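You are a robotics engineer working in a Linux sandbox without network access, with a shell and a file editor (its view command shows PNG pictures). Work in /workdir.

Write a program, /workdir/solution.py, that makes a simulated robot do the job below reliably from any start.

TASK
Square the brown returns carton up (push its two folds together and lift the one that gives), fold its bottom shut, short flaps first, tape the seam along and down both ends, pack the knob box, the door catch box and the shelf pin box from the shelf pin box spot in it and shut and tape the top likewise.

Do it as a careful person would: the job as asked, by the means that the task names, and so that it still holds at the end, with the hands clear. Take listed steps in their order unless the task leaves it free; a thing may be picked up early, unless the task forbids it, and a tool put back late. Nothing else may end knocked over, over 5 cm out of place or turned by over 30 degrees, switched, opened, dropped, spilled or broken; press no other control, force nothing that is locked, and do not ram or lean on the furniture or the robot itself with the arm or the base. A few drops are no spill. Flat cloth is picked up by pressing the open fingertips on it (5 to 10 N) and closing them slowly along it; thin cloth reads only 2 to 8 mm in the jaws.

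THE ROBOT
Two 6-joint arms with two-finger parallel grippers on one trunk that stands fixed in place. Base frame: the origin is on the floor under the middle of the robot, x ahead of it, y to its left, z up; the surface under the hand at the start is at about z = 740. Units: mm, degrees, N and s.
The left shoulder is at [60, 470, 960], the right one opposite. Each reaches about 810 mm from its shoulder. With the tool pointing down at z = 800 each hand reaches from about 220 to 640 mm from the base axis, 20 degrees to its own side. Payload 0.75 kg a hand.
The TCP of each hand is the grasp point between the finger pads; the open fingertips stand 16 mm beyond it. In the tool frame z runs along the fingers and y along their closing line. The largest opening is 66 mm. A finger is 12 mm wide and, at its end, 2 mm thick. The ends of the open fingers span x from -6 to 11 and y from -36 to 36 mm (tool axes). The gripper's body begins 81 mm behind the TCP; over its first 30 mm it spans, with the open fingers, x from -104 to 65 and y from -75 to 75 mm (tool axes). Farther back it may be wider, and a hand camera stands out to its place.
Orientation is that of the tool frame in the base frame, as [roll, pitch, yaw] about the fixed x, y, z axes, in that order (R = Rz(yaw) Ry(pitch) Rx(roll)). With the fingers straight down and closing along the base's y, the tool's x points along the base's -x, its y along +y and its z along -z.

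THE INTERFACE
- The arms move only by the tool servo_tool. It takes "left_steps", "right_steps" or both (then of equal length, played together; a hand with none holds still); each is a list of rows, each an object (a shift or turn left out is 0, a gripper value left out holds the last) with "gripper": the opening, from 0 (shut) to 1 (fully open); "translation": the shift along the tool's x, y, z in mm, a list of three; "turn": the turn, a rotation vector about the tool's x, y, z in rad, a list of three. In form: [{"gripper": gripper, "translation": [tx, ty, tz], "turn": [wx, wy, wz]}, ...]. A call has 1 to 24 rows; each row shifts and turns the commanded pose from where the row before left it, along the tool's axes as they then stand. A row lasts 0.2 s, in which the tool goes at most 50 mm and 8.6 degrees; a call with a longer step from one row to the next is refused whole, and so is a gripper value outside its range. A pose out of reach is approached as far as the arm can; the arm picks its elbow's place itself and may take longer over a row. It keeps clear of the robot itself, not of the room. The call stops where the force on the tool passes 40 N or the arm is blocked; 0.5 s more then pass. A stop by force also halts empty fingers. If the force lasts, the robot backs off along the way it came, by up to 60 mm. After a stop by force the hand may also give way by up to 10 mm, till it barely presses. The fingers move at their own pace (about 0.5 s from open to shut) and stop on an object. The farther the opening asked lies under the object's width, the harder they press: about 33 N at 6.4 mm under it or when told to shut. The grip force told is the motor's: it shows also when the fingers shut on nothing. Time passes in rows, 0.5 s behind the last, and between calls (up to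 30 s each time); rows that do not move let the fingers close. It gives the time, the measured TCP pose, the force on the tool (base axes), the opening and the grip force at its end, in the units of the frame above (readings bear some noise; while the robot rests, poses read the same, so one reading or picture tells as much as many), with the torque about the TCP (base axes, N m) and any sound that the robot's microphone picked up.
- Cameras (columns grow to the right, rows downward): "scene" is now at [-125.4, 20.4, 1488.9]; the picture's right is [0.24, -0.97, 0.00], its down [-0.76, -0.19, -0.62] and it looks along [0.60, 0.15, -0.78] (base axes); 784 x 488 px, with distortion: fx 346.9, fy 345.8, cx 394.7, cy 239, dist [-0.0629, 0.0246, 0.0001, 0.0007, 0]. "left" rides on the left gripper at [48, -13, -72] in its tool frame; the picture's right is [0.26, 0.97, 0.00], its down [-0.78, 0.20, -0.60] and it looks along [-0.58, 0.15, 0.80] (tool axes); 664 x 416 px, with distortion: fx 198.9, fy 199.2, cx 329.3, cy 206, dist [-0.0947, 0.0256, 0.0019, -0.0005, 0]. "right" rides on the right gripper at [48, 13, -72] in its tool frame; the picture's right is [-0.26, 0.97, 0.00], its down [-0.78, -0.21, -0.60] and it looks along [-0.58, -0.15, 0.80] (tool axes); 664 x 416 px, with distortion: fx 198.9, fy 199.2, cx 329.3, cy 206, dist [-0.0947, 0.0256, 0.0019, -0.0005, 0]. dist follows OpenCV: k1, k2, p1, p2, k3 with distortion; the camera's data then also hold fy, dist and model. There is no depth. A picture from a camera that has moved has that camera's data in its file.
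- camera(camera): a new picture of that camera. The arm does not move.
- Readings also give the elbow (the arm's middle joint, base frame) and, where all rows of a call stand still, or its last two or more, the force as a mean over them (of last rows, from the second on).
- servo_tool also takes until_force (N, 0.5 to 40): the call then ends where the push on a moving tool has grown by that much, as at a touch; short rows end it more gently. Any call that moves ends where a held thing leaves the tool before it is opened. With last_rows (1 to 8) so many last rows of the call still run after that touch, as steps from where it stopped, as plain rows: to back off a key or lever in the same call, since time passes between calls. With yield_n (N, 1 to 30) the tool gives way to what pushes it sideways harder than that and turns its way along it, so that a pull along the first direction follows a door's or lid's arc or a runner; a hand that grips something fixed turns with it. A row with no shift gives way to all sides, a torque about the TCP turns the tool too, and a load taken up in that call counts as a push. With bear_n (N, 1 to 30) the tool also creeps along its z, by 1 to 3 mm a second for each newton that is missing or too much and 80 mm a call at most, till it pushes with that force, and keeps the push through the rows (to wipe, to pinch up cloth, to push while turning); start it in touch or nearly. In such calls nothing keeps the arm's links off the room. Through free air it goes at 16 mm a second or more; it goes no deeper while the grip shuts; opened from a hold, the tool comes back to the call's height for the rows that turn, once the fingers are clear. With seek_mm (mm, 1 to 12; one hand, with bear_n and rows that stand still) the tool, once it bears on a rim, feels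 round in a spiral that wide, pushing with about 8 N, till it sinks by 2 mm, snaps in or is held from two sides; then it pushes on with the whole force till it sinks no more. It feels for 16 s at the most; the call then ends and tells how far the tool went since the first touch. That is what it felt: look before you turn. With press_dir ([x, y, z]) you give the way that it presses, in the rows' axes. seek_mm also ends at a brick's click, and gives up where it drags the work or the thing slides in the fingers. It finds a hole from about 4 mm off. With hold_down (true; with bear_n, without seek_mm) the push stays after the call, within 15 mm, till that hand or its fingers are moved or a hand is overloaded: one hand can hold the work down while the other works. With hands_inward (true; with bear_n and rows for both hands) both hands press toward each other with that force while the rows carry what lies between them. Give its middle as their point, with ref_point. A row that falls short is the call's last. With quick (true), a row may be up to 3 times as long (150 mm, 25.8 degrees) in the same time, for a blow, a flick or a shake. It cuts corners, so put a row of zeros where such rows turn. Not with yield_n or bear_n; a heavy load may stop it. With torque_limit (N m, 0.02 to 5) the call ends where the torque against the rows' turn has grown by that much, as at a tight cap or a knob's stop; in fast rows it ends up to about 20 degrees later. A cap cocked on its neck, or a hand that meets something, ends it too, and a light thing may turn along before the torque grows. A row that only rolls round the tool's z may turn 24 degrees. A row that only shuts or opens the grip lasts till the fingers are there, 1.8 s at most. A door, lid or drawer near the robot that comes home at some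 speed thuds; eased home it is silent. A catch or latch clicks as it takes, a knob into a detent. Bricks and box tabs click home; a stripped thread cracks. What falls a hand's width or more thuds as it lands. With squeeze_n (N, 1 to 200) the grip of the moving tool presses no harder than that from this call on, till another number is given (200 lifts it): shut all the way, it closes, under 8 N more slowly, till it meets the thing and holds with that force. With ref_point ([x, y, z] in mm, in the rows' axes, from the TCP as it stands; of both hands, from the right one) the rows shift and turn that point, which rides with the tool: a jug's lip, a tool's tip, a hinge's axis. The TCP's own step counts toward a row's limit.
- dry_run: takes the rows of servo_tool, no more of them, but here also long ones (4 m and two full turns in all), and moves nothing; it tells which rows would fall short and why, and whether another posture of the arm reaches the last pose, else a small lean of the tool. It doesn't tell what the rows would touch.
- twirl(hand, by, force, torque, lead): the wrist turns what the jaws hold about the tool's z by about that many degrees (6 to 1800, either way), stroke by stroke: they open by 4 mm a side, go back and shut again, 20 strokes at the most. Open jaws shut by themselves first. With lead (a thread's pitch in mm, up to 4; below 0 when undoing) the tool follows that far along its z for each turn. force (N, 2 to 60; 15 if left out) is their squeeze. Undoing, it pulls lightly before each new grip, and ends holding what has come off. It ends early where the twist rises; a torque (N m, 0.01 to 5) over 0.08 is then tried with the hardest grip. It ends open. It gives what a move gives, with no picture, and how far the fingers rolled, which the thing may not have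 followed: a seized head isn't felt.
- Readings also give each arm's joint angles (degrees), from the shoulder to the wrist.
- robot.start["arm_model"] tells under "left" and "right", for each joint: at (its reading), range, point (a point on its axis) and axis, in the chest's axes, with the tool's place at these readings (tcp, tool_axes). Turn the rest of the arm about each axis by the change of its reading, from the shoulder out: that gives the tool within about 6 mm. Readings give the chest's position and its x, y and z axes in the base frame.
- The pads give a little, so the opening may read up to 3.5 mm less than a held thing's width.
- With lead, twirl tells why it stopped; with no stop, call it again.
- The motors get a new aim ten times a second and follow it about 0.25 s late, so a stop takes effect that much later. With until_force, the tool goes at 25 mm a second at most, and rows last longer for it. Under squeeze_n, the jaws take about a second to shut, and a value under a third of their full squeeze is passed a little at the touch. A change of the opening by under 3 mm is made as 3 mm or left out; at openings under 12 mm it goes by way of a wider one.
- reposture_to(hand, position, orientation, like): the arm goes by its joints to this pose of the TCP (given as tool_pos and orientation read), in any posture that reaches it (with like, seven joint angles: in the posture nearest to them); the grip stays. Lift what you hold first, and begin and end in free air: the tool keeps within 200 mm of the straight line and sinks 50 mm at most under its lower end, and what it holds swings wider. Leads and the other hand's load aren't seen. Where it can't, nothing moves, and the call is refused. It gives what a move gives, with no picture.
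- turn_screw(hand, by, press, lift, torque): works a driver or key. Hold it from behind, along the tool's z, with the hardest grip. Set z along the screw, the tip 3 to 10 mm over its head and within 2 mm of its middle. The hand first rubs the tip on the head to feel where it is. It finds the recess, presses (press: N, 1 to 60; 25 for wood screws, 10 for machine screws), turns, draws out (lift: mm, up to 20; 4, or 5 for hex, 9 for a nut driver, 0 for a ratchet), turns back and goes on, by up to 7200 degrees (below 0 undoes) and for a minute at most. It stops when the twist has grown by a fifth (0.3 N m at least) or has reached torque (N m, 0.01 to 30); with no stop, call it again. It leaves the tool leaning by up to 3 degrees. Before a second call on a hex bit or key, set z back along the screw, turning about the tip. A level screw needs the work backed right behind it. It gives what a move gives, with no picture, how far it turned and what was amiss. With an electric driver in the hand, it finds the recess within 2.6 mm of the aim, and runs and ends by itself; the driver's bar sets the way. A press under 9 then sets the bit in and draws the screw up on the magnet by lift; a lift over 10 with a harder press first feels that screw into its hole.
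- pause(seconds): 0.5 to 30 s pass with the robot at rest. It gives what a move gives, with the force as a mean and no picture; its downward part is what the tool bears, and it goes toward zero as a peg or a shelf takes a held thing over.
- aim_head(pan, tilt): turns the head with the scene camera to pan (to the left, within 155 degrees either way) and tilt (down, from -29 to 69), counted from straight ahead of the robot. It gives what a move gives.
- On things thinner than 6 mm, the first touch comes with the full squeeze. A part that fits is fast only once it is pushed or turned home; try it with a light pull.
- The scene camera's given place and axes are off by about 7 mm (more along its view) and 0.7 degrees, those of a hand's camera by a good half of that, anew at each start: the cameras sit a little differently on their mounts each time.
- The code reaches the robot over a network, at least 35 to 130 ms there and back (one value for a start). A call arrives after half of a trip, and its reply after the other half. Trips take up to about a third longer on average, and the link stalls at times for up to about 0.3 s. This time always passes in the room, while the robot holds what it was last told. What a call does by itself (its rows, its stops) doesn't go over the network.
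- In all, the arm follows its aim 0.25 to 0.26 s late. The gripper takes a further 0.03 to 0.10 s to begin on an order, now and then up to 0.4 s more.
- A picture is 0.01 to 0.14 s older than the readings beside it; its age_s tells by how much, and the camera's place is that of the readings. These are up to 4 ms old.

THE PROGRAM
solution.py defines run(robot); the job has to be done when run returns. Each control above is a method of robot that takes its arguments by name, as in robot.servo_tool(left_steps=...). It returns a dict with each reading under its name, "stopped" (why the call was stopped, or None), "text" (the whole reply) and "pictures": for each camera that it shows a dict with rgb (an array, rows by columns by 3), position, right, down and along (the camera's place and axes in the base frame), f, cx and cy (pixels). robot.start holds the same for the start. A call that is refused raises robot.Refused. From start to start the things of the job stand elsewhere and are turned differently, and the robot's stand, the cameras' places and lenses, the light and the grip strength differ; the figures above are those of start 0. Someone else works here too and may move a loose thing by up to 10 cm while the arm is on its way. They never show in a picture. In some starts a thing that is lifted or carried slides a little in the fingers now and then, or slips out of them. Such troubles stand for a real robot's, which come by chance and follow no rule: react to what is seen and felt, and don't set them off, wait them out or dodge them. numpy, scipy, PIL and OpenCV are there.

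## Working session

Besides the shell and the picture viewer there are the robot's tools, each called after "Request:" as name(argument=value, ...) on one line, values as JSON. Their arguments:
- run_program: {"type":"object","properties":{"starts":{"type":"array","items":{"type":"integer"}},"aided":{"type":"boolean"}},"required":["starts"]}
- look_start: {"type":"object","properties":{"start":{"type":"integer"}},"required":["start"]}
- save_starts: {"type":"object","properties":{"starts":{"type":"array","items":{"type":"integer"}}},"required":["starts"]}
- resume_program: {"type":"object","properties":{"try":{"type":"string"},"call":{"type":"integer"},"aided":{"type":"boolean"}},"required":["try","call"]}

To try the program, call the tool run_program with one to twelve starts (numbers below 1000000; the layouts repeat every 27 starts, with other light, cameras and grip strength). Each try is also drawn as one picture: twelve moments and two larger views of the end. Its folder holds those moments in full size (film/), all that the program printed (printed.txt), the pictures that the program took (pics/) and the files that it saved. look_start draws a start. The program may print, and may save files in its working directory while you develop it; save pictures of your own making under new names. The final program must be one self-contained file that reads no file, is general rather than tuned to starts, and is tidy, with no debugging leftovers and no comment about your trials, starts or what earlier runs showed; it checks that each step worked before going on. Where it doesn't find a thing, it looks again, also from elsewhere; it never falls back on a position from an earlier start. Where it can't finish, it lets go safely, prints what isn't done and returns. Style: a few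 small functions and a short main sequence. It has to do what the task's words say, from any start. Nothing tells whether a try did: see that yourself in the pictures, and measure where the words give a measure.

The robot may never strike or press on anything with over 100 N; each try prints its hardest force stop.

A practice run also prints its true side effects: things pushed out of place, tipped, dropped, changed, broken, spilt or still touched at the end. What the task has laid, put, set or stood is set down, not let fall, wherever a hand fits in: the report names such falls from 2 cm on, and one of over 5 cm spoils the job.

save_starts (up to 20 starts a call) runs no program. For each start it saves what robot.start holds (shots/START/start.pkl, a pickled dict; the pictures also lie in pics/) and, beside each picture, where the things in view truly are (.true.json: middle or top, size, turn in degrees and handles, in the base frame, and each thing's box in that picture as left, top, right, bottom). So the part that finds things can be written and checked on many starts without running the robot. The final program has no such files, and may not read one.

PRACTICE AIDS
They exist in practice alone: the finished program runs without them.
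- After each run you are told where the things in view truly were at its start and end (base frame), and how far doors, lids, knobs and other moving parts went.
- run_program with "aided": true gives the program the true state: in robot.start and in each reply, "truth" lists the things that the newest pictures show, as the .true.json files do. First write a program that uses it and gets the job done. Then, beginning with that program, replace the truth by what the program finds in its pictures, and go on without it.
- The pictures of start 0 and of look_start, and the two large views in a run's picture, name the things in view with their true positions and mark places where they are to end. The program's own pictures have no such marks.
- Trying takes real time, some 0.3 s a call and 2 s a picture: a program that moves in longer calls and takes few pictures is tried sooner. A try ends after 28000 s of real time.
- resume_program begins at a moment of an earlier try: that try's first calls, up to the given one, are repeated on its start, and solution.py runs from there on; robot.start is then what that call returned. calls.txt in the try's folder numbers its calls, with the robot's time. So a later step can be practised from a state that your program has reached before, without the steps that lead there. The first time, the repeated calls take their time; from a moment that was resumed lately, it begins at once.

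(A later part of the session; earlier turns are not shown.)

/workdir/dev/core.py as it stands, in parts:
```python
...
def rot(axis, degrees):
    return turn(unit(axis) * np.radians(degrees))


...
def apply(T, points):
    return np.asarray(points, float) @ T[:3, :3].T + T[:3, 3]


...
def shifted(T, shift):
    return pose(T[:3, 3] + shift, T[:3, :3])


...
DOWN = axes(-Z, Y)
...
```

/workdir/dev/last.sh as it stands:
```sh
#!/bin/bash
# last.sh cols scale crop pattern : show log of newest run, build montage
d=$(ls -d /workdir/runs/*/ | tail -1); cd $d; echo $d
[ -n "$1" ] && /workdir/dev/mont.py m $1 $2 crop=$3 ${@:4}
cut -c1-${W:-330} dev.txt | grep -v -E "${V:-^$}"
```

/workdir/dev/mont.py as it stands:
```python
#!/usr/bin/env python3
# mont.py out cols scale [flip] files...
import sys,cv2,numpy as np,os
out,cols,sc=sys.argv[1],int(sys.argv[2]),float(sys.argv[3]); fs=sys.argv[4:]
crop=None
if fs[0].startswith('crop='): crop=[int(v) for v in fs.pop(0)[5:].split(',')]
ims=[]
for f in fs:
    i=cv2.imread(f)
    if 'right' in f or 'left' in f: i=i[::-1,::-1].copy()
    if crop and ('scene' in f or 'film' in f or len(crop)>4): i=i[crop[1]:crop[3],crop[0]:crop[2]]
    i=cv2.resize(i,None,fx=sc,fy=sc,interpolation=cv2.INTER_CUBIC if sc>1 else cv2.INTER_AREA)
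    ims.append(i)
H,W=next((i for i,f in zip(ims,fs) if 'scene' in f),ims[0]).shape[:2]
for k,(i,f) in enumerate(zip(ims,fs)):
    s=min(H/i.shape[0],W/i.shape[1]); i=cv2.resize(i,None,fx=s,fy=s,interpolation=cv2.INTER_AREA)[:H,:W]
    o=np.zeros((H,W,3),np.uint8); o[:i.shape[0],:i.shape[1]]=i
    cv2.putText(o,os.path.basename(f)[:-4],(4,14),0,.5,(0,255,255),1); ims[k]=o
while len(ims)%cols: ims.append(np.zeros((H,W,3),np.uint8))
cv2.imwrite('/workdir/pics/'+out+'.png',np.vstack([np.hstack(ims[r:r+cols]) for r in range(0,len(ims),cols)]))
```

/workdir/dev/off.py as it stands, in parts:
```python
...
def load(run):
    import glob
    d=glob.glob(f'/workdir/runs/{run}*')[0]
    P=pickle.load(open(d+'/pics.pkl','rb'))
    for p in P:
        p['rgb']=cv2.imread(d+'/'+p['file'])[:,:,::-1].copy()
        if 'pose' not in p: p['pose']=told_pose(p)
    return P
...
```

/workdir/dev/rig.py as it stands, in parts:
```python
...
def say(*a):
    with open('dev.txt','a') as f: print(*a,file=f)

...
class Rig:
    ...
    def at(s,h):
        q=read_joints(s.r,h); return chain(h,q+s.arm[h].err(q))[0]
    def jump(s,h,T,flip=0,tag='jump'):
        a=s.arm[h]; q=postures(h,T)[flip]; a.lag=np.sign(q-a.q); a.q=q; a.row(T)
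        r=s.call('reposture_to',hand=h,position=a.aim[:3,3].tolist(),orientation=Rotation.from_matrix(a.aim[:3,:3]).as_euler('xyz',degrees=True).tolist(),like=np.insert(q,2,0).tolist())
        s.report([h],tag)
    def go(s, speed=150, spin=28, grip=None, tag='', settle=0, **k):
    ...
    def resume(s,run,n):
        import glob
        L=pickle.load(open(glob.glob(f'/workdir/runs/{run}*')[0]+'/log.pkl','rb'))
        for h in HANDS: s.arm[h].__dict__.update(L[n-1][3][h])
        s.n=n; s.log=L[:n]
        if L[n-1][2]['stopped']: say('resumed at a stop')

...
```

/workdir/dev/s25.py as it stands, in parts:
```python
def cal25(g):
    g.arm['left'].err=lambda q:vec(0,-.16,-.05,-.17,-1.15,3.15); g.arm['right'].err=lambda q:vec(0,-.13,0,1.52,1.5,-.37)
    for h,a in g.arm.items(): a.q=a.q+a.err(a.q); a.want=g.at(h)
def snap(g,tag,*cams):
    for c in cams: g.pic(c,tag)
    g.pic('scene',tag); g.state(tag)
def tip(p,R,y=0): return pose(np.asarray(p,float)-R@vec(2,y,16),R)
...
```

Request:
resume_program(try="008_start25", call=32, aided=true)

```text
start 25: the program ran to its end; ended at 133 s after 74 calls; force stops 2, the hardest at 43 N; side effects: returns is still touched; picture: runs/013_start25/film.png
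truly, at the start (base frame, mm): knob box middle [308.0, 162.0, 759.0], turned 34.0 degrees; brown returns carton inside top [365.0, -105.0, 828.0], turned -90.0 degrees; door catch box middle [406.0, 102.0, 755.0], turned 98.0 degrees; shelf pin box middle [520.0, 120.0, 757.0], turned -81.0 degrees; brown returns carton back wall middle [410.0, -275.0, 752.0], turned to 178.0 degrees (shut 90.0, open 0.0); brown returns carton back bottom flap middle [316.0, -275.0, 752.0], turned to 0.0 degrees (shut 90.0, open 0.0); brown returns carton back top flap middle [504.0, -275.0, 752.0], turned to 0.0 degrees (shut 90.0, open 0.0); brown returns carton left wall middle [410.0, -70.0, 749.0], turned to 2.0 degrees (shut 90.0, open 0.0); brown returns carton front bottom flap middle [316.0, -105.0, 742.0], turned to 0.0 degrees (shut 90.0, open 0.0); brown returns carton front top flap middle [504.0, -105.0, 742.0], turned to 0.0 degrees (shut 90.0, open 0.0); brown returns carton left bottom flap middle [320.0, -70.0, 749.0], turned to 0.0 degrees (shut 90.0, open 0.0); brown returns carton left top flap middle [500.0, -70.0, 749.0], turned to 0.0 degrees (shut 90.0, open 0.0); red tape gun middle [420.0, -550.0, 769.0], turned 10.0 degrees; carton leaflet middle [780.0, -190.0, 873.0], turned -90.0 degrees
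truly, at the end (base frame, mm): brown returns carton middle [367.0, 70.0, 800.0], turned -98.0 degrees; knob box middle [282.0, 351.0, 759.0], turned -91.0 degrees; brown returns carton inside top [320.0, 57.0, 885.0], turned -98.0 degrees; door catch box middle [379.0, 355.0, 755.0], turned 90.0 degrees; shelf pin box middle [474.0, 357.0, 757.0], turned -90.0 degrees; brown returns carton back wall middle [343.0, -97.0, 772.0], turned to 178.0 degrees (shut 90.0, open 0.0); brown returns carton back top flap middle [436.0, -110.0, 772.0], turned to -0.0 degrees (shut 90.0, open 0.0); brown returns carton left wall middle [371.0, 102.0, 815.0], turned to 2.0 degrees (shut 90.0, open 0.0); brown returns carton left bottom flap middle [282.0, 114.0, 815.0], turned to -0.0 degrees (shut 90.0, open 0.0); brown returns carton left top flap middle [460.0, 90.0, 815.0], turned to 0.0 degrees (shut 90.0, open 0.0); brown returns carton back bottom flap middle [250.0, -84.0, 772.0], turned to 0.3 degrees (shut 90.0, open 0.0); brown returns carton front bottom flap middle [274.0, 82.0, 801.0], turned to 0.3 degrees (shut 90.0, open 0.0); brown returns carton front top flap middle [460.0, 57.0, 801.0], turned to 0.3 degrees (shut 90.0, open 0.0); red tape gun middle [420.0, -550.0, 769.0], turned 10.0 degrees; carton leaflet middle [780.0, -190.0, 873.0], turned -90.0 degrees
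truly, parts that move: brown returns carton back wall turns from 90 (shut) to 0 (open) degrees: 178 at the start, 168.4 to 178 on the way, 178 at the end; brown returns carton back bottom flap turns from 90 (shut) to 0 (open) degrees: 0 at the start, 0 to 0.3 on the way, 0.3 at the end; brown returns carton back top flap turns from 90 (shut) to 0 (open) degrees: 0 at the start, 0 to 0.3 on the way, -0 at the end; brown returns carton left wall turns from 90 (shut) to 0 (open) degrees: 2 at the start, 2 to 11.6 on the way, 2 at the end; brown returns carton front bottom flap turns from 90 (shut) to 0 (open) degrees: 0 at the start, 0 to 0.3 on the way, 0.3 at the end; brown returns carton front top flap turns from 90 (shut) to 0 (open) degrees: 0 at the start, 0 to 0.3 on the way, 0.3 at the end; brown returns carton left bottom flap turns from 90 (shut) to 0 (open) degrees: 0 at the start, 0 to 0.1 on the way, -0 at the end; brown returns carton left top flap turns from 90 (shut) to 0 (open) degrees: 0 at the start, 0 to 0.1 on the way, 0 at the end
```

```bash
W=215 /workdir/dev/last.sh | grep -E "RES|!!|Err"
```

```text
RES B [(2.0, 749.0, 749.0), (2.0, 749.0, 750.0), (2.0, 749.0, 752.0), (2.0, 750.0, 757.0), (2.0, 752.0, 764.0), (2.0, 752.0, 768.0), (2.1, 753.0, 772.0)]
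RES C [(2.0, 749.0, 749.0), (2.0, 749.0, 750.0), (2.0, 749.0, 751.0), (2.0, 750.0, 757.0), (2.0, 752.0, 764.0), (2.0, 752.0, 769.0), (2.1, 753.0, 772.0)]
    !! 73 stopped in row 2 (left hand): the force on the tool passed its limit at 43 N (the readings are from after the stop); the commanded pose is now the measured one {'stopped in row 2 (left hand)': 'the force o
RES D [(2.0, 751.0, 747.0), (2.0, 751.0, 748.0), (2.0, 751.0, 749.0), (2.0, 752.0, 754.0), (2.0, 749.0, 750.0)]
RES E [(2.0, 749.0, 749.0), (2.0, 749.0, 750.0), (2.0, 749.0, 750.0), (2.0, 750.0, 757.0), (6.9, 756.0, 764.0), (9.5, 760.0, 772.0), (11.6, 763.0, 778.0)]
    !! 96 stopped in row 4 (right hand): the force on the tool passed its limit at 40 N (the readings are from after the stop); the commanded pose is now the measured one {'stopped in row 4 (right hand)': 'the force
RES F [(2.0, 765.0, 744.0), (2.0, 767.0, 744.0), (2.0, 768.0, 744.0), (2.0, 768.0, 744.0), (2.0, 768.0, 744.0), (2.0, 768.0, 744.0), (2.0, 768.0, 744.0)]
```

```bash
cd /workdir; ls; ls dev runs; cat dev/core.py; cat dev/cam.py
```

```text
__pycache__
dev
pics
runs
shots
solution.py
start0
dev:
an1.py
an2.py
an3.py
cam.py
core.py
e1.py
e2.py
e3.py
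e4.py
e5.py
e6.py
kin.py
last.sh
lib0.py
mk.sh
mont.py
off.py
rig.py
s25.py

runs:
003_start25
004_start25
005_start25
005_start3
006_start25
006_start3
007_start25
008_start25
009_start25
010_start25
011_start25
012_start25
013_start25
import cv2
import numpy as np
from scipy.optimize import least_squares
from scipy.spatial.transform import Rotation

X, Y, Z = np.eye(3)
HANDS = ("left", "right")


def vec(*values):
    return np.array(values, float)


def unit(v):
    return np.asarray(v, float) / np.linalg.norm(v)


def turn(rotvec):
    return cv2.Rodrigues(np.asarray(rotvec, float))[0]


def rot(axis, degrees):
    return turn(unit(axis) * np.radians(degrees))


def rotvec(matrix):
    return Rotation.from_matrix(matrix).as_rotvec()


def pose(position=(0, 0, 0), axes=np.eye(3)):
    out = np.eye(4)
    out[:3, :3], out[:3, 3] = axes, position
    return out


def inv(T):
    return np.linalg.inv(T)


def apply(T, points):
    return np.asarray(points, float) @ T[:3, :3].T + T[:3, 3]


def axes(z, y):
    """Tool axes with the fingers along z and closing, as nearly as can be, along y."""
    z = unit(z)
    y = unit(y - np.dot(y, z) * z)
    return np.column_stack([np.cross(y, z), y, z])


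def shifted(T, shift):
    return pose(T[:3, 3] + shift, T[:3, :3])


def between(A, B, share):
    spin = rotvec(A[:3, :3].T @ B[:3, :3])
    return pose(A[:3, 3] + share * (B[:3, 3] - A[:3, 3]), A[:3, :3] @ turn(share * spin))


def gap(A, B):
    """Distance (mm) and angle (degrees) between two poses."""
    return np.linalg.norm(A[:3, 3] - B[:3, 3]), np.degrees(np.linalg.norm(rotvec(A[:3, :3].T @ B[:3, :3])))


DOWN = axes(-Z, Y)

LINKS = (vec(0, 0, 0), vec(59.5, 0, 300), vec(0, 0, 200), vec(0, 0, 100), vec(0, 0, 104.7), vec(0, 0, 95))
LOW, HIGH = vec(-175, -104, 2, -175, -105, -175), vec(175, 70, 178, 175, 126, 175)
PLAY = vec(0.2, 1.05, 0.55, 0.2, 0.32, 0.26)


def side(hand):
    return 1 if hand == "left" else -1


def chain(hand, q):
    """The tool's pose, and a point on each joint's axis with that axis, at joint angles q."""
    roll = -side(hand) * Z
    p, R, points, dirs = vec(60, 470 * side(hand), 960), np.eye(3), [], []
    for angle, axis, link in zip(q, (roll, Y, Y, roll, Y, roll), LINKS):
        points.append(p)
        dirs.append(R @ axis)
        R = R @ rot(axis, angle)
        p = p + R @ link
    return pose(p, R), np.array(points), np.array(dirs)


def postures(hand, T):
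    """Both sets of joint angles (wrist bent either way) that reach T; none if it is too far."""
    w = T[:3, 3] - 199.7 * T[:3, 2] - vec(60, 470 * side(hand), 960)
    upper, crook = np.hypot(59.5, 300), np.arctan2(59.5, 300)
    c = (w @ w - upper ** 2 - 300 ** 2) / (600 * upper)
    if abs(c) > 1:
        return []
    bend, swing = np.arccos(c), np.arctan2(w[1], w[0])
    lift = np.arctan2(np.hypot(w[0], w[1]), w[2]) - np.arctan2(300 * np.sin(bend), upper + 300 * c) - crook
    M = (turn(swing * Z) @ turn((lift + bend + crook) * Y)).T @ T[:3, :3]
    k = -side(hand)
    return [np.degrees([k * swing, lift, bend + crook, k * np.arctan2(s * M[1, 2], s * M[0, 2]),
                        s * np.arccos(np.clip(M[2, 2], -1, 1)), k * np.arctan2(s * M[2, 1], -s * M[2, 0])])
            for s in (1, -1)]


def room(q):
    """Degrees left to the nearest joint limit."""
    return min((q - LOW).min(), (HIGH - q).min())


def levers(hand, q):
    """The lever (m) that the hand's weight has about each joint."""
    _, points, dirs = chain(hand, q)
    return np.einsum("ij,ij->i", dirs, np.cross(points[5] - points, -Z)) / 1000


def read_pose(reply, hand):
    return pose(reply[hand + "_tool_pos"],
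                Rotation.from_euler("xyz", reply[hand + "_orientation"], degrees=True).as_matrix())


def read_joints(reply, hand):
    return np.delete(np.array(reply[hand + "_joint angles"], float), 2)

def lens(pic):
    return np.array([[pic["f"], 0, pic["cx"]], [0, pic["fy"], pic["cy"]], [0, 0, 1]]), np.asarray(pic["dist"], float)


def told_pose(pic):
    R = np.column_stack([pic["right"], pic["down"], pic["along"]])
    return pose(pic["position"], Rotation.from_matrix(R).as_matrix())


def sight(pic, pixels):
    """Unit rays through these pixels, in the camera's frame."""
    flat = cv2.undistortPointsIter(np.asarray(pixels, float).reshape(-1, 1, 2), *lens(pic), None, None,
                                   (cv2.TERM_CRITERIA_COUNT, 30, 0)).reshape(-1, 2)
    rays = np.column_stack([flat, np.ones(len(flat))])
    return rays / np.linalg.norm(rays, axis=1, keepdims=True)


def project(pic, points):
    local = (np.asarray(points, float) - pic["pose"][:3, 3]) @ pic["pose"][:3, :3]
    x, y = np.clip(np.moveaxis(local[..., :2], -1, 0) / np.maximum(local[..., 2], 1), -2.5, 2.5)
    k1, k2, p1, p2, k3 = pic["dist"]
    r2 = x * x + y * y
    gain = 1 + r2 * (k1 + r2 * (k2 + r2 * k3))
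    return np.stack([pic["cx"] + pic["f"] * (x * gain + 2 * p1 * x * y + p2 * (r2 + 2 * x * x)),
                     pic["cy"] + pic["fy"] * (y * gain + 2 * p2 * x * y + p1 * (r2 + 2 * y * y))], -1)


def on_level(pic, pixels, height):
    rays = sight(pic, pixels) @ pic["pose"][:3, :3].T
    eye = pic["pose"][:3, 3]
    return eye + rays * ((height - eye[2]) / rays[:, 2:])
```

```bash
cd /workdir/dev; cat rig.py; cat s25.py; cat e6.py; cat mk.sh; cat last.sh
```

```text
import pickle, time
np.set_printoptions(precision=1, suppress=True, linewidth=220)
def say(*a):
    with open('dev.txt','a') as f: print(*a,file=f)

class Unreach(Exception): pass

class Arm:
    def __init__(s,hand,reply):
        s.hand=hand; s.q=read_joints(reply,hand); s.aim=read_pose(reply,hand); s.want=s.aim.copy()
        s.lag=np.zeros(6); s.bias=np.zeros(6); s.err=lambda q:np.zeros(6)
    def solve(s,T,q):
        c=postures(s.hand,T)
        if not c: raise Unreach(f'{s.hand} far {T[:3,3]}')
        c=min(c,key=lambda a:np.abs(a-q).sum())
        if room(c)<1 or np.abs(c-q).max()>100: raise Unreach(f'{s.hand} {T[:3,3]} {q} {c}')
        return c
    def row(s,T):
        q=s.solve(T,s.q)
        s.lag=np.clip(s.lag+(q-s.q)/.25,-1,1)
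        aim=chain(s.hand,q-s.err(q)+PLAY*s.lag-vec(0,2.4,1.8,5,2.5,0)*levers(s.hand,q)-s.bias)[0]
        step=inv(s.aim)@aim; s.q,s.aim,s.want=q,aim,T
        return {'translation':step[:3,3].tolist(),'turn':rotvec(step[:3,:3]).tolist()}

class Rig:
    def __init__(s, robot):
        s.robot=robot; s.r=robot.start; s.log=[]; s.n=0
        s.arm={h:Arm(h,s.r) for h in HANDS}
        s.truth={}; s.note(s.r); s.pics=[]
    def note(s,r):
        s.fresh={t['name'].replace('brown returns ','').replace('carton ',''):t for t in r.get('truth') or []}
        s.truth.update(s.fresh)
    def call(s,name,**k):
        r=getattr(s.robot,name)(**k); s.n+=1
        if 'left_tool_pos' in r: s.r=r
        s.note(r)
        s.log.append((name,k,{a:b for a,b in r.items() if a!='pictures'},{h:{k:v for k,v in a.__dict__.items() if k!='err'} for h,a in s.arm.items()}))
        return r
    def save(s): pickle.dump(s.log,open('log.pkl','wb')); pickle.dump(s.pics,open('pics.pkl','wb'))
    def pic(s,c,tag=''):
        p=s.call('camera',camera=c)['pictures'][c]
        name=f'p{s.n:03d}_{tag}_{c}.png'; cv2.imwrite(name,p['rgb'][:,:,::-1])
        p['joints']={h:read_joints(s.r,h) for h in HANDS}; p['camera']=c; p['head']=s.r['head pan, tilt']
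        s.pics.append(dict({k:v for k,v in p.items() if k!='rgb'},file=name,truth=s.fresh,reply={k:v for k,v in s.r.items() if k!='pictures'}))
        return p
    def at(s,h):
        q=read_joints(s.r,h); return chain(h,q+s.arm[h].err(q))[0]
    def jump(s,h,T,flip=0,tag='jump'):
        a=s.arm[h]; q=postures(h,T)[flip]; a.lag=np.sign(q-a.q); a.q=q; a.row(T)
        r=s.call('reposture_to',hand=h,position=a.aim[:3,3].tolist(),orientation=Rotation.from_matrix(a.aim[:3,:3]).as_euler('xyz',degrees=True).tolist(),like=np.insert(q,2,0).tolist())
        s.report([h],tag)
    def go(s, speed=150, spin=28, grip=None, tag='', settle=0, **k):
        paths={h:k.pop(h) for h in HANDS if h in k}
        paths={h:(p if isinstance(p,list) else [p]) for h,p in paths.items()}
        seq={h:[s.arm[h].want] for h in paths}
        for i in range(max(map(len,paths.values()))):
            tg={h:(p[i] if i<len(p) and p[i] is not None else seq[h][-1]) for h,p in paths.items()}
            n=max(1,*[int(np.ceil(max(np.divide(gap(seq[h][-1],tg[h]),(speed*.2,spin*.2)))-1e-6)) for h in paths])
            for h in paths: seq[h]+=[between(seq[h][-1],tg[h],j/n) for j in range(1,n+1)]
        seq={h:q[1:]+q[-1:]*settle for h,q in seq.items()}
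        N=len(next(iter(seq.values())))
        for a in range(0,N,24):
            args={}
            for h in paths:
                rows=[s.arm[h].row(T) for T in seq[h][a:a+24]]
                g=grip.get(h) if isinstance(grip,dict) else grip
                if g is not None: rows[0]['gripper']=g
                args[h+'_steps']=rows
            big=any(np.linalg.norm(w['translation'])>49 or np.linalg.norm(w['turn'])>.148 for rows in args.values() for w in rows)
            r=s.call('servo_tool',**args,**k,**({'quick':True} if big else {}))
            if r['stopped']: break
            if a+24<N: s.report([],tag)
        s.report(paths,tag)
        if r['stopped']:
            for h in paths:
                a=s.arm[h]; q=read_joints(r,h); a.aim=chain(h,q-vec(0,2.4,1.8,5,2.5,0)*levers(h,q))[0]; a.lag*=0; a.want=s.at(h); a.q=a.solve(a.want,read_joints(r,h))
        return r
    def report(s,hs,tag=''):
        r=s.r
        for h in hs:
            T=s.at(h); W=s.arm[h].want
            say(f"#{s.n} t{r['t']} {tag} {h[0]} p{T[:3,3].round().astype(int)} e{T[:3,3]-W[:3,3]} a{np.degrees(rotvec(T[:3,:3]@W[:3,:3].T))} F{np.round(r.get(h+'_mean force',r[h+'_wrist_force'])).astype(int)} g{r[h+'_grip_width']} q{read_joints(r,h).round().astype(int)}")
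        known=('stops so far','stopped','text','t','truth','pictures')
        ex={a:b for a,b in r.items() if not a.startswith(('left_','right_','chest','head pan','left joints allow','right joints allow')) and a not in known}
        if r['stopped'] or ex: say('    !!',s.n,r['stopped'],ex)
    def state(s,tag=''):
        f=s.fresh; out=[]
        for k in ('inside','left wall','right wall','back wall','red tape gun'):
            if k in f: t=f[k]; out.append(f"{k[:5]}{np.array(t.get('centre',t.get('top'))).astype(int).tolist()} {t.get('now',(t.get('yaw'),t.get('tilt')))} {t.get('handles','')}")
        out+=[''.join(w[0] for w in k.split()[:2])+f"={t['now']:.0f}" for k,t in sorted(f.items(),key=lambda a:a[0].split()[::-1]) if 'flap' in k]
        out+=[str(t) for k,t in f.items() if 'tape' in k and 'gun' not in k]
        say('   T',tag,' '.join(out))
    def resume(s,run,n):
        import glob
        L=pickle.load(open(glob.glob(f'/workdir/runs/{run}*')[0]+'/log.pkl','rb'))
        for h in HANDS: s.arm[h].__dict__.update(L[n-1][3][h])
        s.n=n; s.log=L[:n]
        if L[n-1][2]['stopped']: say('resumed at a stop')

def run(robot):
    g=Rig(robot)
    try: main(g)
    except Exception:
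        import traceback; say(traceback.format_exc()); print('EXC')
    g.save()

def cal25(g):
    g.arm['left'].err=lambda q:vec(0,-.16,-.05,-.17,-1.15,3.15); g.arm['right'].err=lambda q:vec(0,-.13,0,1.52,1.5,-.37)
    for h,a in g.arm.items(): a.q=a.q+a.err(a.q); a.want=g.at(h)
def snap(g,tag,*cams):
    for c in cams: g.pic(c,tag)
    g.pic('scene',tag); g.state(tag)
def tip(p,R,y=0): return pose(np.asarray(p,float)-R@vec(2,y,16),R)
def W(g,h,d=(0,0,0)): return shifted(g.arm[h].want,d)
def folds(g):
    b,l=g.truth['back wall'],g.truth['left wall']
    return 2*np.array(l['centre'])-l['pivot'],np.array(b['pivot'])
def main(g):
    cal25(g); g.resume('008',32); snap(g,'s')
    for name,lt,ly,rt,ry,rz in (('B',12,33,8,2,745),('C',12,33,20,2,745),('D',30,2,8,2,745),('E',30,2,20,2,745),('F',20,33,8,2,745)):
        a,b=folds(g)
        L=lambda y,z=742: tip((a[0],a[1]+y,z),rot(X,-lt)@DOWN,ly)
        Rr=lambda y,z=rz: tip((b[0],b[1]-y,z),rot(X,rt)@DOWN,ry)
        g.jump('left',L(12,800)); g.jump('right',Rr(14,800))
        g.go(left=L(12,790),right=Rr(14,790),grip={'left':int(abs(ly)>9),'right':int(abs(ry)>9)})
        g.go(left=L(6),right=Rr(12),speed=50)
        g.go(right=Rr(-8),speed=30); out=[]
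        for d,lift in ((20,0),(28,5),(36,10),(40,18),(42,25),(44,32),(44,38)):
            r=g.go(left=shifted(L(6-d*.4,744),(-d*.08,0,0)),right=shifted(Rr(-8-d*.6,rz+lift),(-d*.15,0,0)),speed=30,tag=f'{name}{d}')
            out.append((g.truth['left wall']['now'],g.truth['left wall']['centre'][2],g.truth['back wall']['pivot'][2]))
            if r['stopped']: break
        say('RES',name,out)
        g.go(left=L(12,745),right=Rr(12,748),speed=60)
        g.go(left=L(12,800),right=Rr(14,800)); snap(g,'rel')
#!/bin/bash
cd /workdir/dev; cat "$@" > ../solution.py; python3 -m py_compile ../solution.py
#!/bin/bash
# last.sh cols scale crop pattern : show log of newest run, build montage
d=$(ls -d /workdir/runs/*/ | tail -1); cd $d; echo $d
[ -n "$1" ] && /workdir/dev/mont.py m $1 $2 crop=$3 ${@:4}
cut -c1-${W:-330} dev.txt | grep -v -E "${V:-^$}"
```

View /workdir/start0/pics/000_scene.png

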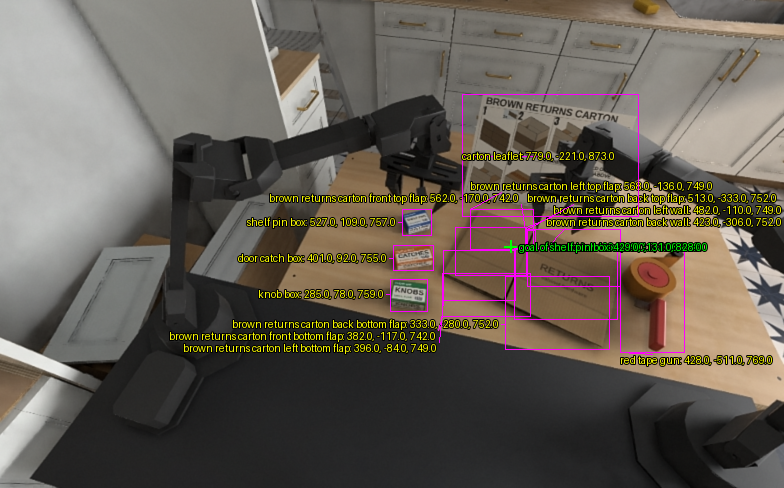

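```bash
cd /workdir; python3 -c "
import json
t=json.load(open('shots/25/pics/000_scene.true.json')) if __import__('os').path.exists('shots/25/pics/000_scene.true.json') else None
print(type(t))
for x in (t if isinstance(t,list) else t.get('things',t)): print(x)
"; ls shots/25 shots/25/pics; cat dev/mont.py; grep -E "E[0-9]+|RES" runs/013_start25/dev.txt | cut -c1-200
```

```text
<class 'dict'>
{'name': 'knob box', 'centre': [308.0, 162.0, 759.0], 'size': [85.0, 55.0, 38.0], 'yaw': 34.0, 'tilt': 0, 'foot_top_z': [740.0, 778.0], 'box': [284, 260, 331, 313]}
{'name': 'brown returns carton inside', 'top': [365.0, -105.0, 828.0], 'size': [228.0, 158.0], 'yaw': -90.0}
{'name': 'door catch box', 'centre': [406.0, 102.0, 755.0], 'size': [100.0, 45.0, 30.0], 'yaw': 98.0, 'tilt': 0, 'foot_top_z': [740.0, 770.0], 'box': [316, 232, 366, 262]}
{'name': 'shelf pin box', 'centre': [520.0, 120.0, 757.0], 'size': [70.0, 50.0, 34.0], 'yaw': -81.0, 'tilt': 0, 'foot_top_z': [740.0, 774.0], 'box': [320, 192, 353, 221]}
{'name': 'brown returns carton back wall', 'centre': [410.0, -275.0, 752.0], 'moves': 'turns', 'axis': [-1.0, 0.0, 0.0], 'pivot': [410.0, -395.0, 750.0], 'now': 178.0, 'shut_open': [90.0, 0.0], 'box': [458, 227, 578, 266]}
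{'name': 'brown returns carton back bottom flap', 'centre': [316.0, -275.0, 752.0], 'handles': [[281.0, -314.0, 752.0]], 'moves': 'turns', 'axis': [0.0, -1.0, 0.0], 'pivot': [359.0, -275.0, 752.0], 'now': 0.0, 'shut_open': [90.0, 0.0], 'box': [465, 265, 587, 303]}
{'name': 'brown returns carton back top flap', 'centre': [504.0, -275.0, 752.0], 'handles': [[539.0, -275.0, 752.0]], 'moves': 'turns', 'axis': [0.0, 1.0, 0.0], 'pivot': [461.0, -275.0, 752.0], 'now': 0.0, 'shut_open': [90.0, 0.0], 'box': [457, 199, 564, 228]}
{'name': 'brown returns carton left wall', 'centre': [410.0, -70.0, 749.0], 'moves': 'turns', 'axis': [-1.0, 0.0, 0.0], 'pivot': [410.0, -155.0, 750.0], 'now': 2.0, 'shut_open': [90.0, 0.0], 'box': [381, 229, 464, 266]}
{'name': 'brown returns carton front bottom flap', 'centre': [316.0, -105.0, 742.0], 'handles': [[281.0, -66.0, 742.0]], 'moves': 'turns', 'axis': [0.0, 1.0, 0.0], 'pivot': [359.0, -105.0, 742.0], 'now': 0.0, 'shut_open': [90.0, 0.0], 'box': [383, 268, 501, 306]}
{'name': 'brown returns carton front top flap', 'centre': [504.0, -105.0, 742.0], 'handles': [[539.0, -105.0, 742.0]], 'moves': 'turns', 'axis': [0.0, -1.0, 0.0], 'pivot': [461.0, -105.0, 742.0], 'now': 0.0, 'shut_open': [90.0, 0.0], 'box': [455, 201, 460, 229]}
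{'name': 'brown returns carton left bottom flap', 'centre': [320.0, -70.0, 749.0], 'handles': [[285.0, -97.0, 750.0]], 'moves': 'turns', 'axis': [0.0, -1.0, 0.03], 'pivot': [363.0, -70.0, 749.0], 'now': 0.0, 'shut_open': [90.0, 0.0], 'box': [383, 264, 466, 303]}
{'name': 'brown returns carton left top flap', 'centre': [500.0, -70.0, 749.0], 'handles': [[535.0, -70.0, 749.0]], 'moves': 'turns', 'axis': [0.0, 1.0, -0.03], 'pivot': [457.0, -70.0, 749.0], 'now': 0.0, 'shut_open': [90.0, 0.0], 'box': [383, 200, 458, 230]}
{'name': 'red tape gun', 'centre': [420.0, -550.0, 769.0], 'size': [307.0, 125.0, 58.0], 'yaw': 10.0, 'tilt': 0, 'foot_top_z': [740.0, 798.0], 'handles': [[331.0, -583.0, 769.0]], 'box': [601, 176, 697, 302]}
{'name': 'carton leaflet', 'centre': [780.0, -190.0, 873.0], 'size': [420.0, 193.0, 265.0], 'yaw': -90.0, 'tilt': 0, 'foot_top_z': [740.0, 1005.0], 'box': [381, 32, 564, 162]}
shots/25:
pics
start.pkl

shots/25/pics:
000_left.json
000_left.png
000_left.true.json
000_right.json
000_right.png
000_right.true.json
000_scene.json
000_scene.png
000_scene.true.json
#!/usr/bin/env python3
# mont.py out cols scale [flip] files...
import sys,cv2,numpy as np,os
out,cols,sc=sys.argv[1],int(sys.argv[2]),float(sys.argv[3]); fs=sys.argv[4:]
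crop=None
if fs[0].startswith('crop='): crop=[int(v) for v in fs.pop(0)[5:].split(',')]
ims=[]
for f in fs:
    i=cv2.imread(f)
    if 'right' in f or 'left' in f: i=i[::-1,::-1].copy()
    if crop and ('scene' in f or 'film' in f or len(crop)>4): i=i[crop[1]:crop[3],crop[0]:crop[2]]
    i=cv2.resize(i,None,fx=sc,fy=sc,interpolation=cv2.INTER_CUBIC if sc>1 else cv2.INTER_AREA)
    ims.append(i)
H,W=next((i for i,f in zip(ims,fs) if 'scene' in f),ims[0]).shape[:2]
for k,(i,f) in enumerate(zip(ims,fs)):
    s=min(H/i.shape[0],W/i.shape[1]); i=cv2.resize(i,None,fx=s,fy=s,interpolation=cv2.INTER_AREA)[:H,:W]
    o=np.zeros((H,W,3),np.uint8); o[:i.shape[0],:i.shape[1]]=i
    cv2.putText(o,os.path.basename(f)[:-4],(4,14),0,.5,(0,255,255),1); ims[k]=o
while len(ims)%cols: ims.append(np.zeros((H,W,3),np.uint8))
cv2.imwrite('/workdir/pics/'+out+'.png',np.vstack([np.hstack(ims[r:r+cols]) for r in range(0,len(ims),cols)]))
RES B [(2.0, 749.0, 749.0), (2.0, 749.0, 750.0), (2.0, 749.0, 752.0), (2.0, 750.0, 757.0), (2.0, 752.0, 764.0), (2.0, 752.0, 768.0), (2.1, 753.0, 772.0)]
RES C [(2.0, 749.0, 749.0), (2.0, 749.0, 750.0), (2.0, 749.0, 751.0), (2.0, 750.0, 757.0), (2.0, 752.0, 764.0), (2.0, 752.0, 769.0), (2.1, 753.0, 772.0)]
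RES D [(2.0, 751.0, 747.0), (2.0, 751.0, 748.0), (2.0, 751.0, 749.0), (2.0, 752.0, 754.0), (2.0, 749.0, 750.0)]
#82 t107.8 E20 l p[392 235 756] e[ 4.   8.7 -3.2] a[0.5 0.3 1.1] F[-4 14  4] g0.0 q[ 22  31 118  58  33 -30]
#82 t107.8 E20 r p[ 380 -187  758] e[  7.1 -12.1  -1.6] a[-0.6 -0.1 -0.5] F[ -9 -21  11] g0.0 q[ 34  31 112  32  28   7]
#83 t108.7 E28 l p[394 235 756] e[ 6.5 11.7 -3.2] a[ 0.6 -0.2  1.2] F[-3 17  6] g0.0 q[ 22  31 118  58  33 -30]
#83 t108.7 E28 r p[ 379 -186  759] e[  7.  -15.5  -5.3] a[-1.1  0.4 -0.7] F[ -3 -19  -4] g0.0 q[ 34  31 112  30  29   9]
#84 t109.7 E36 l p[394 235 755] e[ 6.9 15.3 -3.4] a[ 0.8 -0.1  1.2] F[-9 24 13] g0.0 q[ 22  31 118  58  33 -30]
#84 t109.7 E36 r p[ 378 -186  759] e[  7.  -20.6 -10. ] a[-1.8  0.9 -1. ] F[  1 -22  -6] g0.0 q[ 35  31 111  29  30  11]
#85 t110.7 E40 l p[395 235 756] e[ 7.8 16.9 -3.3] a[ 0.8 -0.1  1.2] F[-9 28 15] g0.0 q[ 22  31 118  58  33 -30]
#85 t110.7 E40 r p[ 377 -186  766] e[  7.4 -22.6 -11.2] a[-2.1  0.8 -1. ] F[  0 -23  -7] g0.0 q[ 35  30 111  28  30  12]
#86 t111.6 E42 l p[395 235 756] e[ 8.2 17.8 -3.3] a[ 0.9 -0.2  1.3] F[-10  29  15] g0.0 q[ 22  31 118  58  33 -30]
#86 t111.6 E42 r p[ 378 -185  774] e[  8.1 -22.9 -10.8] a[-2.1  0.8 -1. ] F[ -1 -25  -4] g0.0 q[ 35  29 111  26  32  14]
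#87 t112.5 E44 l p[395 235 755] e[ 8.3 18.8 -3.4] a[ 0.9 -0.1  1.3] F[-10  28  15] g0.0 q[ 22  31 118  58  33 -30]
#87 t112.5 E44 r p[ 378 -184  781] e[  8.7 -23.2 -10.3] a[-2.2  0.8 -1.2] F[  0 -26  -5] g0.0 q[ 35  28 111  26  32  15]
#88 t113.3 E44 l p[395 235 756] e[ 9.  18.5 -3.1] a[ 0.9 -0.2  1.3] F[-9 29 14] g0.0 q[ 22  31 118  58  33 -30]
#88 t113.3 E44 r p[ 378 -182  787] e[  8.4 -21.4 -10.1] a[-2.   0.8 -1.1] F[ -2 -25  -4] g0.0 q[ 35  27 111  25  33  16]
RES E [(2.0, 749.0, 749.0), (2.0, 749.0, 750.0), (2.0, 749.0, 750.0), (2.0, 750.0, 757.0), (6.9, 756.0, 764.0), (9.5, 760.0, 772.0), (11.6, 763.0, 778.0)]
RES F [(2.0, 765.0, 744.0), (2.0, 767.0, 744.0), (2.0, 768.0, 744.0), (2.0, 768.0, 744.0), (2.0, 768.0, 744.0), (2.0, 768.0, 744.0), (2.0, 768.0, 744.0)]
```

```bash
cd /workdir/dev; cat > e7.py <<'E'
def folds(g):
    b,l=g.truth['back wall'],g.truth['left wall']
    return 2*np.array(l['centre'])-l['pivot'],np.array(b['pivot'])
def main(g):
    cal25(g); g.resume('008',32); snap(g,'s')
    for name,lt,lz,rt,rz in (('A',42,743.5,35,750),('B',42,743.5,35,752),('C',42,743.5,35,748),('D',42,743.5,20,745),('E',30,743.5,25,750),('F',30,745.5,25,750),('G',22,743.5,22,748),('H',42,742,35,750)):
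        a,b=folds(g)
        L=lambda y,z=lz: tip((a[0],a[1]+y,z),rot(X,-lt)@DOWN,-2)
        Rr=lambda y,z=rz: tip((b[0],b[1]-y,z),rot(X,rt)@DOWN,2)
        g.jump('left',L(10,800)); g.jump('right',Rr(10,800))
        g.go(left=L(10),right=Rr(10),speed=60)
        out=[]
        for d,lift in ((0,0),(8,0),(14,5),(16,20),(20,24),(25,24),(30,24),(36,24),(42,24)):
            r=g.go(left=shifted(L(-d*.5,lz+d*.05),(-d*.15,0,0)),right=shifted(Rr(-d*.5,rz+lift),(-d*.15,0,0)),speed=30,tag=f'{name}{d}')
            out.append((d,g.truth['left wall']['now'],int(g.truth['back wall']['pivot'][2]),round(apply(g.at('left'),(2,-2,16))[2]-744,1),round(apply(g.at('right'),(2,2,16))[2]-g.truth['back wall']['pivot'][2],1)))
            if r['stopped'] or out[-1][1]>4: break
        say('RES',name,np.array(out).tolist())
        g.go(left=L(0),right=Rr(0),speed=60)
        g.go(left=[L(10),L(12,800)],right=[Rr(10),Rr(14,800)],speed=80); snap(g,'rel')
E
./mk.sh core.py rig.py s25.py e7.py
```

```text
(no output)
```

Request:
resume_program(try="008_start25", call=32, aided=true)

```text
start 25: the program ran to its end; ended at 166 s after 115 calls; force stops 3, the hardest at 41 N; side effects: none; picture: runs/014_start25/film.png
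truly, at the start (base frame, mm): knob box middle [308.0, 162.0, 759.0], turned 34.0 degrees; brown returns carton inside top [365.0, -105.0, 828.0], turned -90.0 degrees; door catch box middle [406.0, 102.0, 755.0], turned 98.0 degrees; shelf pin box middle [520.0, 120.0, 757.0], turned -81.0 degrees; brown returns carton back wall middle [410.0, -275.0, 752.0], turned to 178.0 degrees (shut 90.0, open 0.0); brown returns carton back bottom flap middle [316.0, -275.0, 752.0], turned to 0.0 degrees (shut 90.0, open 0.0); brown returns carton back top flap middle [504.0, -275.0, 752.0], turned to 0.0 degrees (shut 90.0, open 0.0); brown returns carton left wall middle [410.0, -70.0, 749.0], turned to 2.0 degrees (shut 90.0, open 0.0); brown returns carton front bottom flap middle [316.0, -105.0, 742.0], turned to 0.0 degrees (shut 90.0, open 0.0); brown returns carton front top flap middle [504.0, -105.0, 742.0], turned to 0.0 degrees (shut 90.0, open 0.0); brown returns carton left bottom flap middle [320.0, -70.0, 749.0], turned to 0.0 degrees (shut 90.0, open 0.0); brown returns carton left top flap middle [500.0, -70.0, 749.0], turned to 0.0 degrees (shut 90.0, open 0.0); red tape gun middle [420.0, -550.0, 769.0], turned 10.0 degrees; carton leaflet middle [780.0, -190.0, 873.0], turned -90.0 degrees
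truly, at the end (base frame, mm): brown returns carton middle [337.0, 155.0, 742.0], turned -100.0 degrees; knob box middle [282.0, 351.0, 759.0], turned -91.0 degrees; brown returns carton inside top [293.0, 163.0, 828.0], turned -100.0 degrees; door catch box middle [382.0, 364.0, 755.0], turned 89.0 degrees; shelf pin box middle [474.0, 357.0, 757.0], turned -90.0 degrees; brown returns carton left wall middle [343.0, 189.0, 749.0], turned to 2.0 degrees (shut 90.0, open 0.0); brown returns carton right wall middle [301.0, -47.0, 745.0], turned to 2.0 degrees (shut 90.0, open 0.0); brown returns carton left top flap middle [431.0, 174.0, 749.0], turned to 0.1 degrees (shut 90.0, open 0.0); brown returns carton left bottom flap middle [254.0, 205.0, 749.0], turned to -0.7 degrees (shut 90.0, open 0.0); brown returns carton back wall middle [307.0, -12.0, 752.0], turned to 178.0 degrees (shut 90.0, open 0.0); brown returns carton right bottom flap middle [213.0, -31.0, 745.0], turned to -0.1 degrees (shut 90.0, open 0.0); brown returns carton front top flap middle [429.0, 139.0, 742.0], turned to 0.3 degrees (shut 90.0, open 0.0); brown returns carton front bottom flap middle [244.0, 171.0, 742.0], turned to 0.3 degrees (shut 90.0, open 0.0); brown returns carton back top flap middle [400.0, -29.0, 752.0], turned to -0.2 degrees (shut 90.0, open 0.0); brown returns carton back bottom flap middle [215.0, 4.0, 751.0], turned to 0.3 degrees (shut 90.0, open 0.0); red tape gun middle [420.0, -550.0, 769.0], turned 10.0 degrees
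truly, parts that move: brown returns carton back wall turns from 90 (shut) to 0 (open) degrees: 178 at the start, 170.8 to 178 on the way, 178 at the end; brown returns carton back bottom flap turns from 90 (shut) to 0 (open) degrees: 0 at the start, 0 to 0.3 on the way, 0.3 at the end; brown returns carton back top flap turns from 90 (shut) to 0 (open) degrees: 0 at the start, -0.2 to 0.1 on the way, -0.2 at the end; brown returns carton left wall turns from 90 (shut) to 0 (open) degrees: 2 at the start, 2 to 9.2 on the way, 2 at the end; brown returns carton front bottom flap turns from 90 (shut) to 0 (open) degrees: 0 at the start, 0 to 0.3 on the way, 0.3 at the end; brown returns carton front top flap turns from 90 (shut) to 0 (open) degrees: 0 at the start, 0 to 0.5 on the way, 0.3 at the end; brown returns carton left bottom flap turns from 90 (shut) to 0 (open) degrees: 0 at the start, -0.7 to 0.1 on the way, -0.7 at the end; brown returns carton left top flap turns from 90 (shut) to 0 (open) degrees: 0 at the start, -0.2 to 0.1 on the way, 0.1 at the end
```

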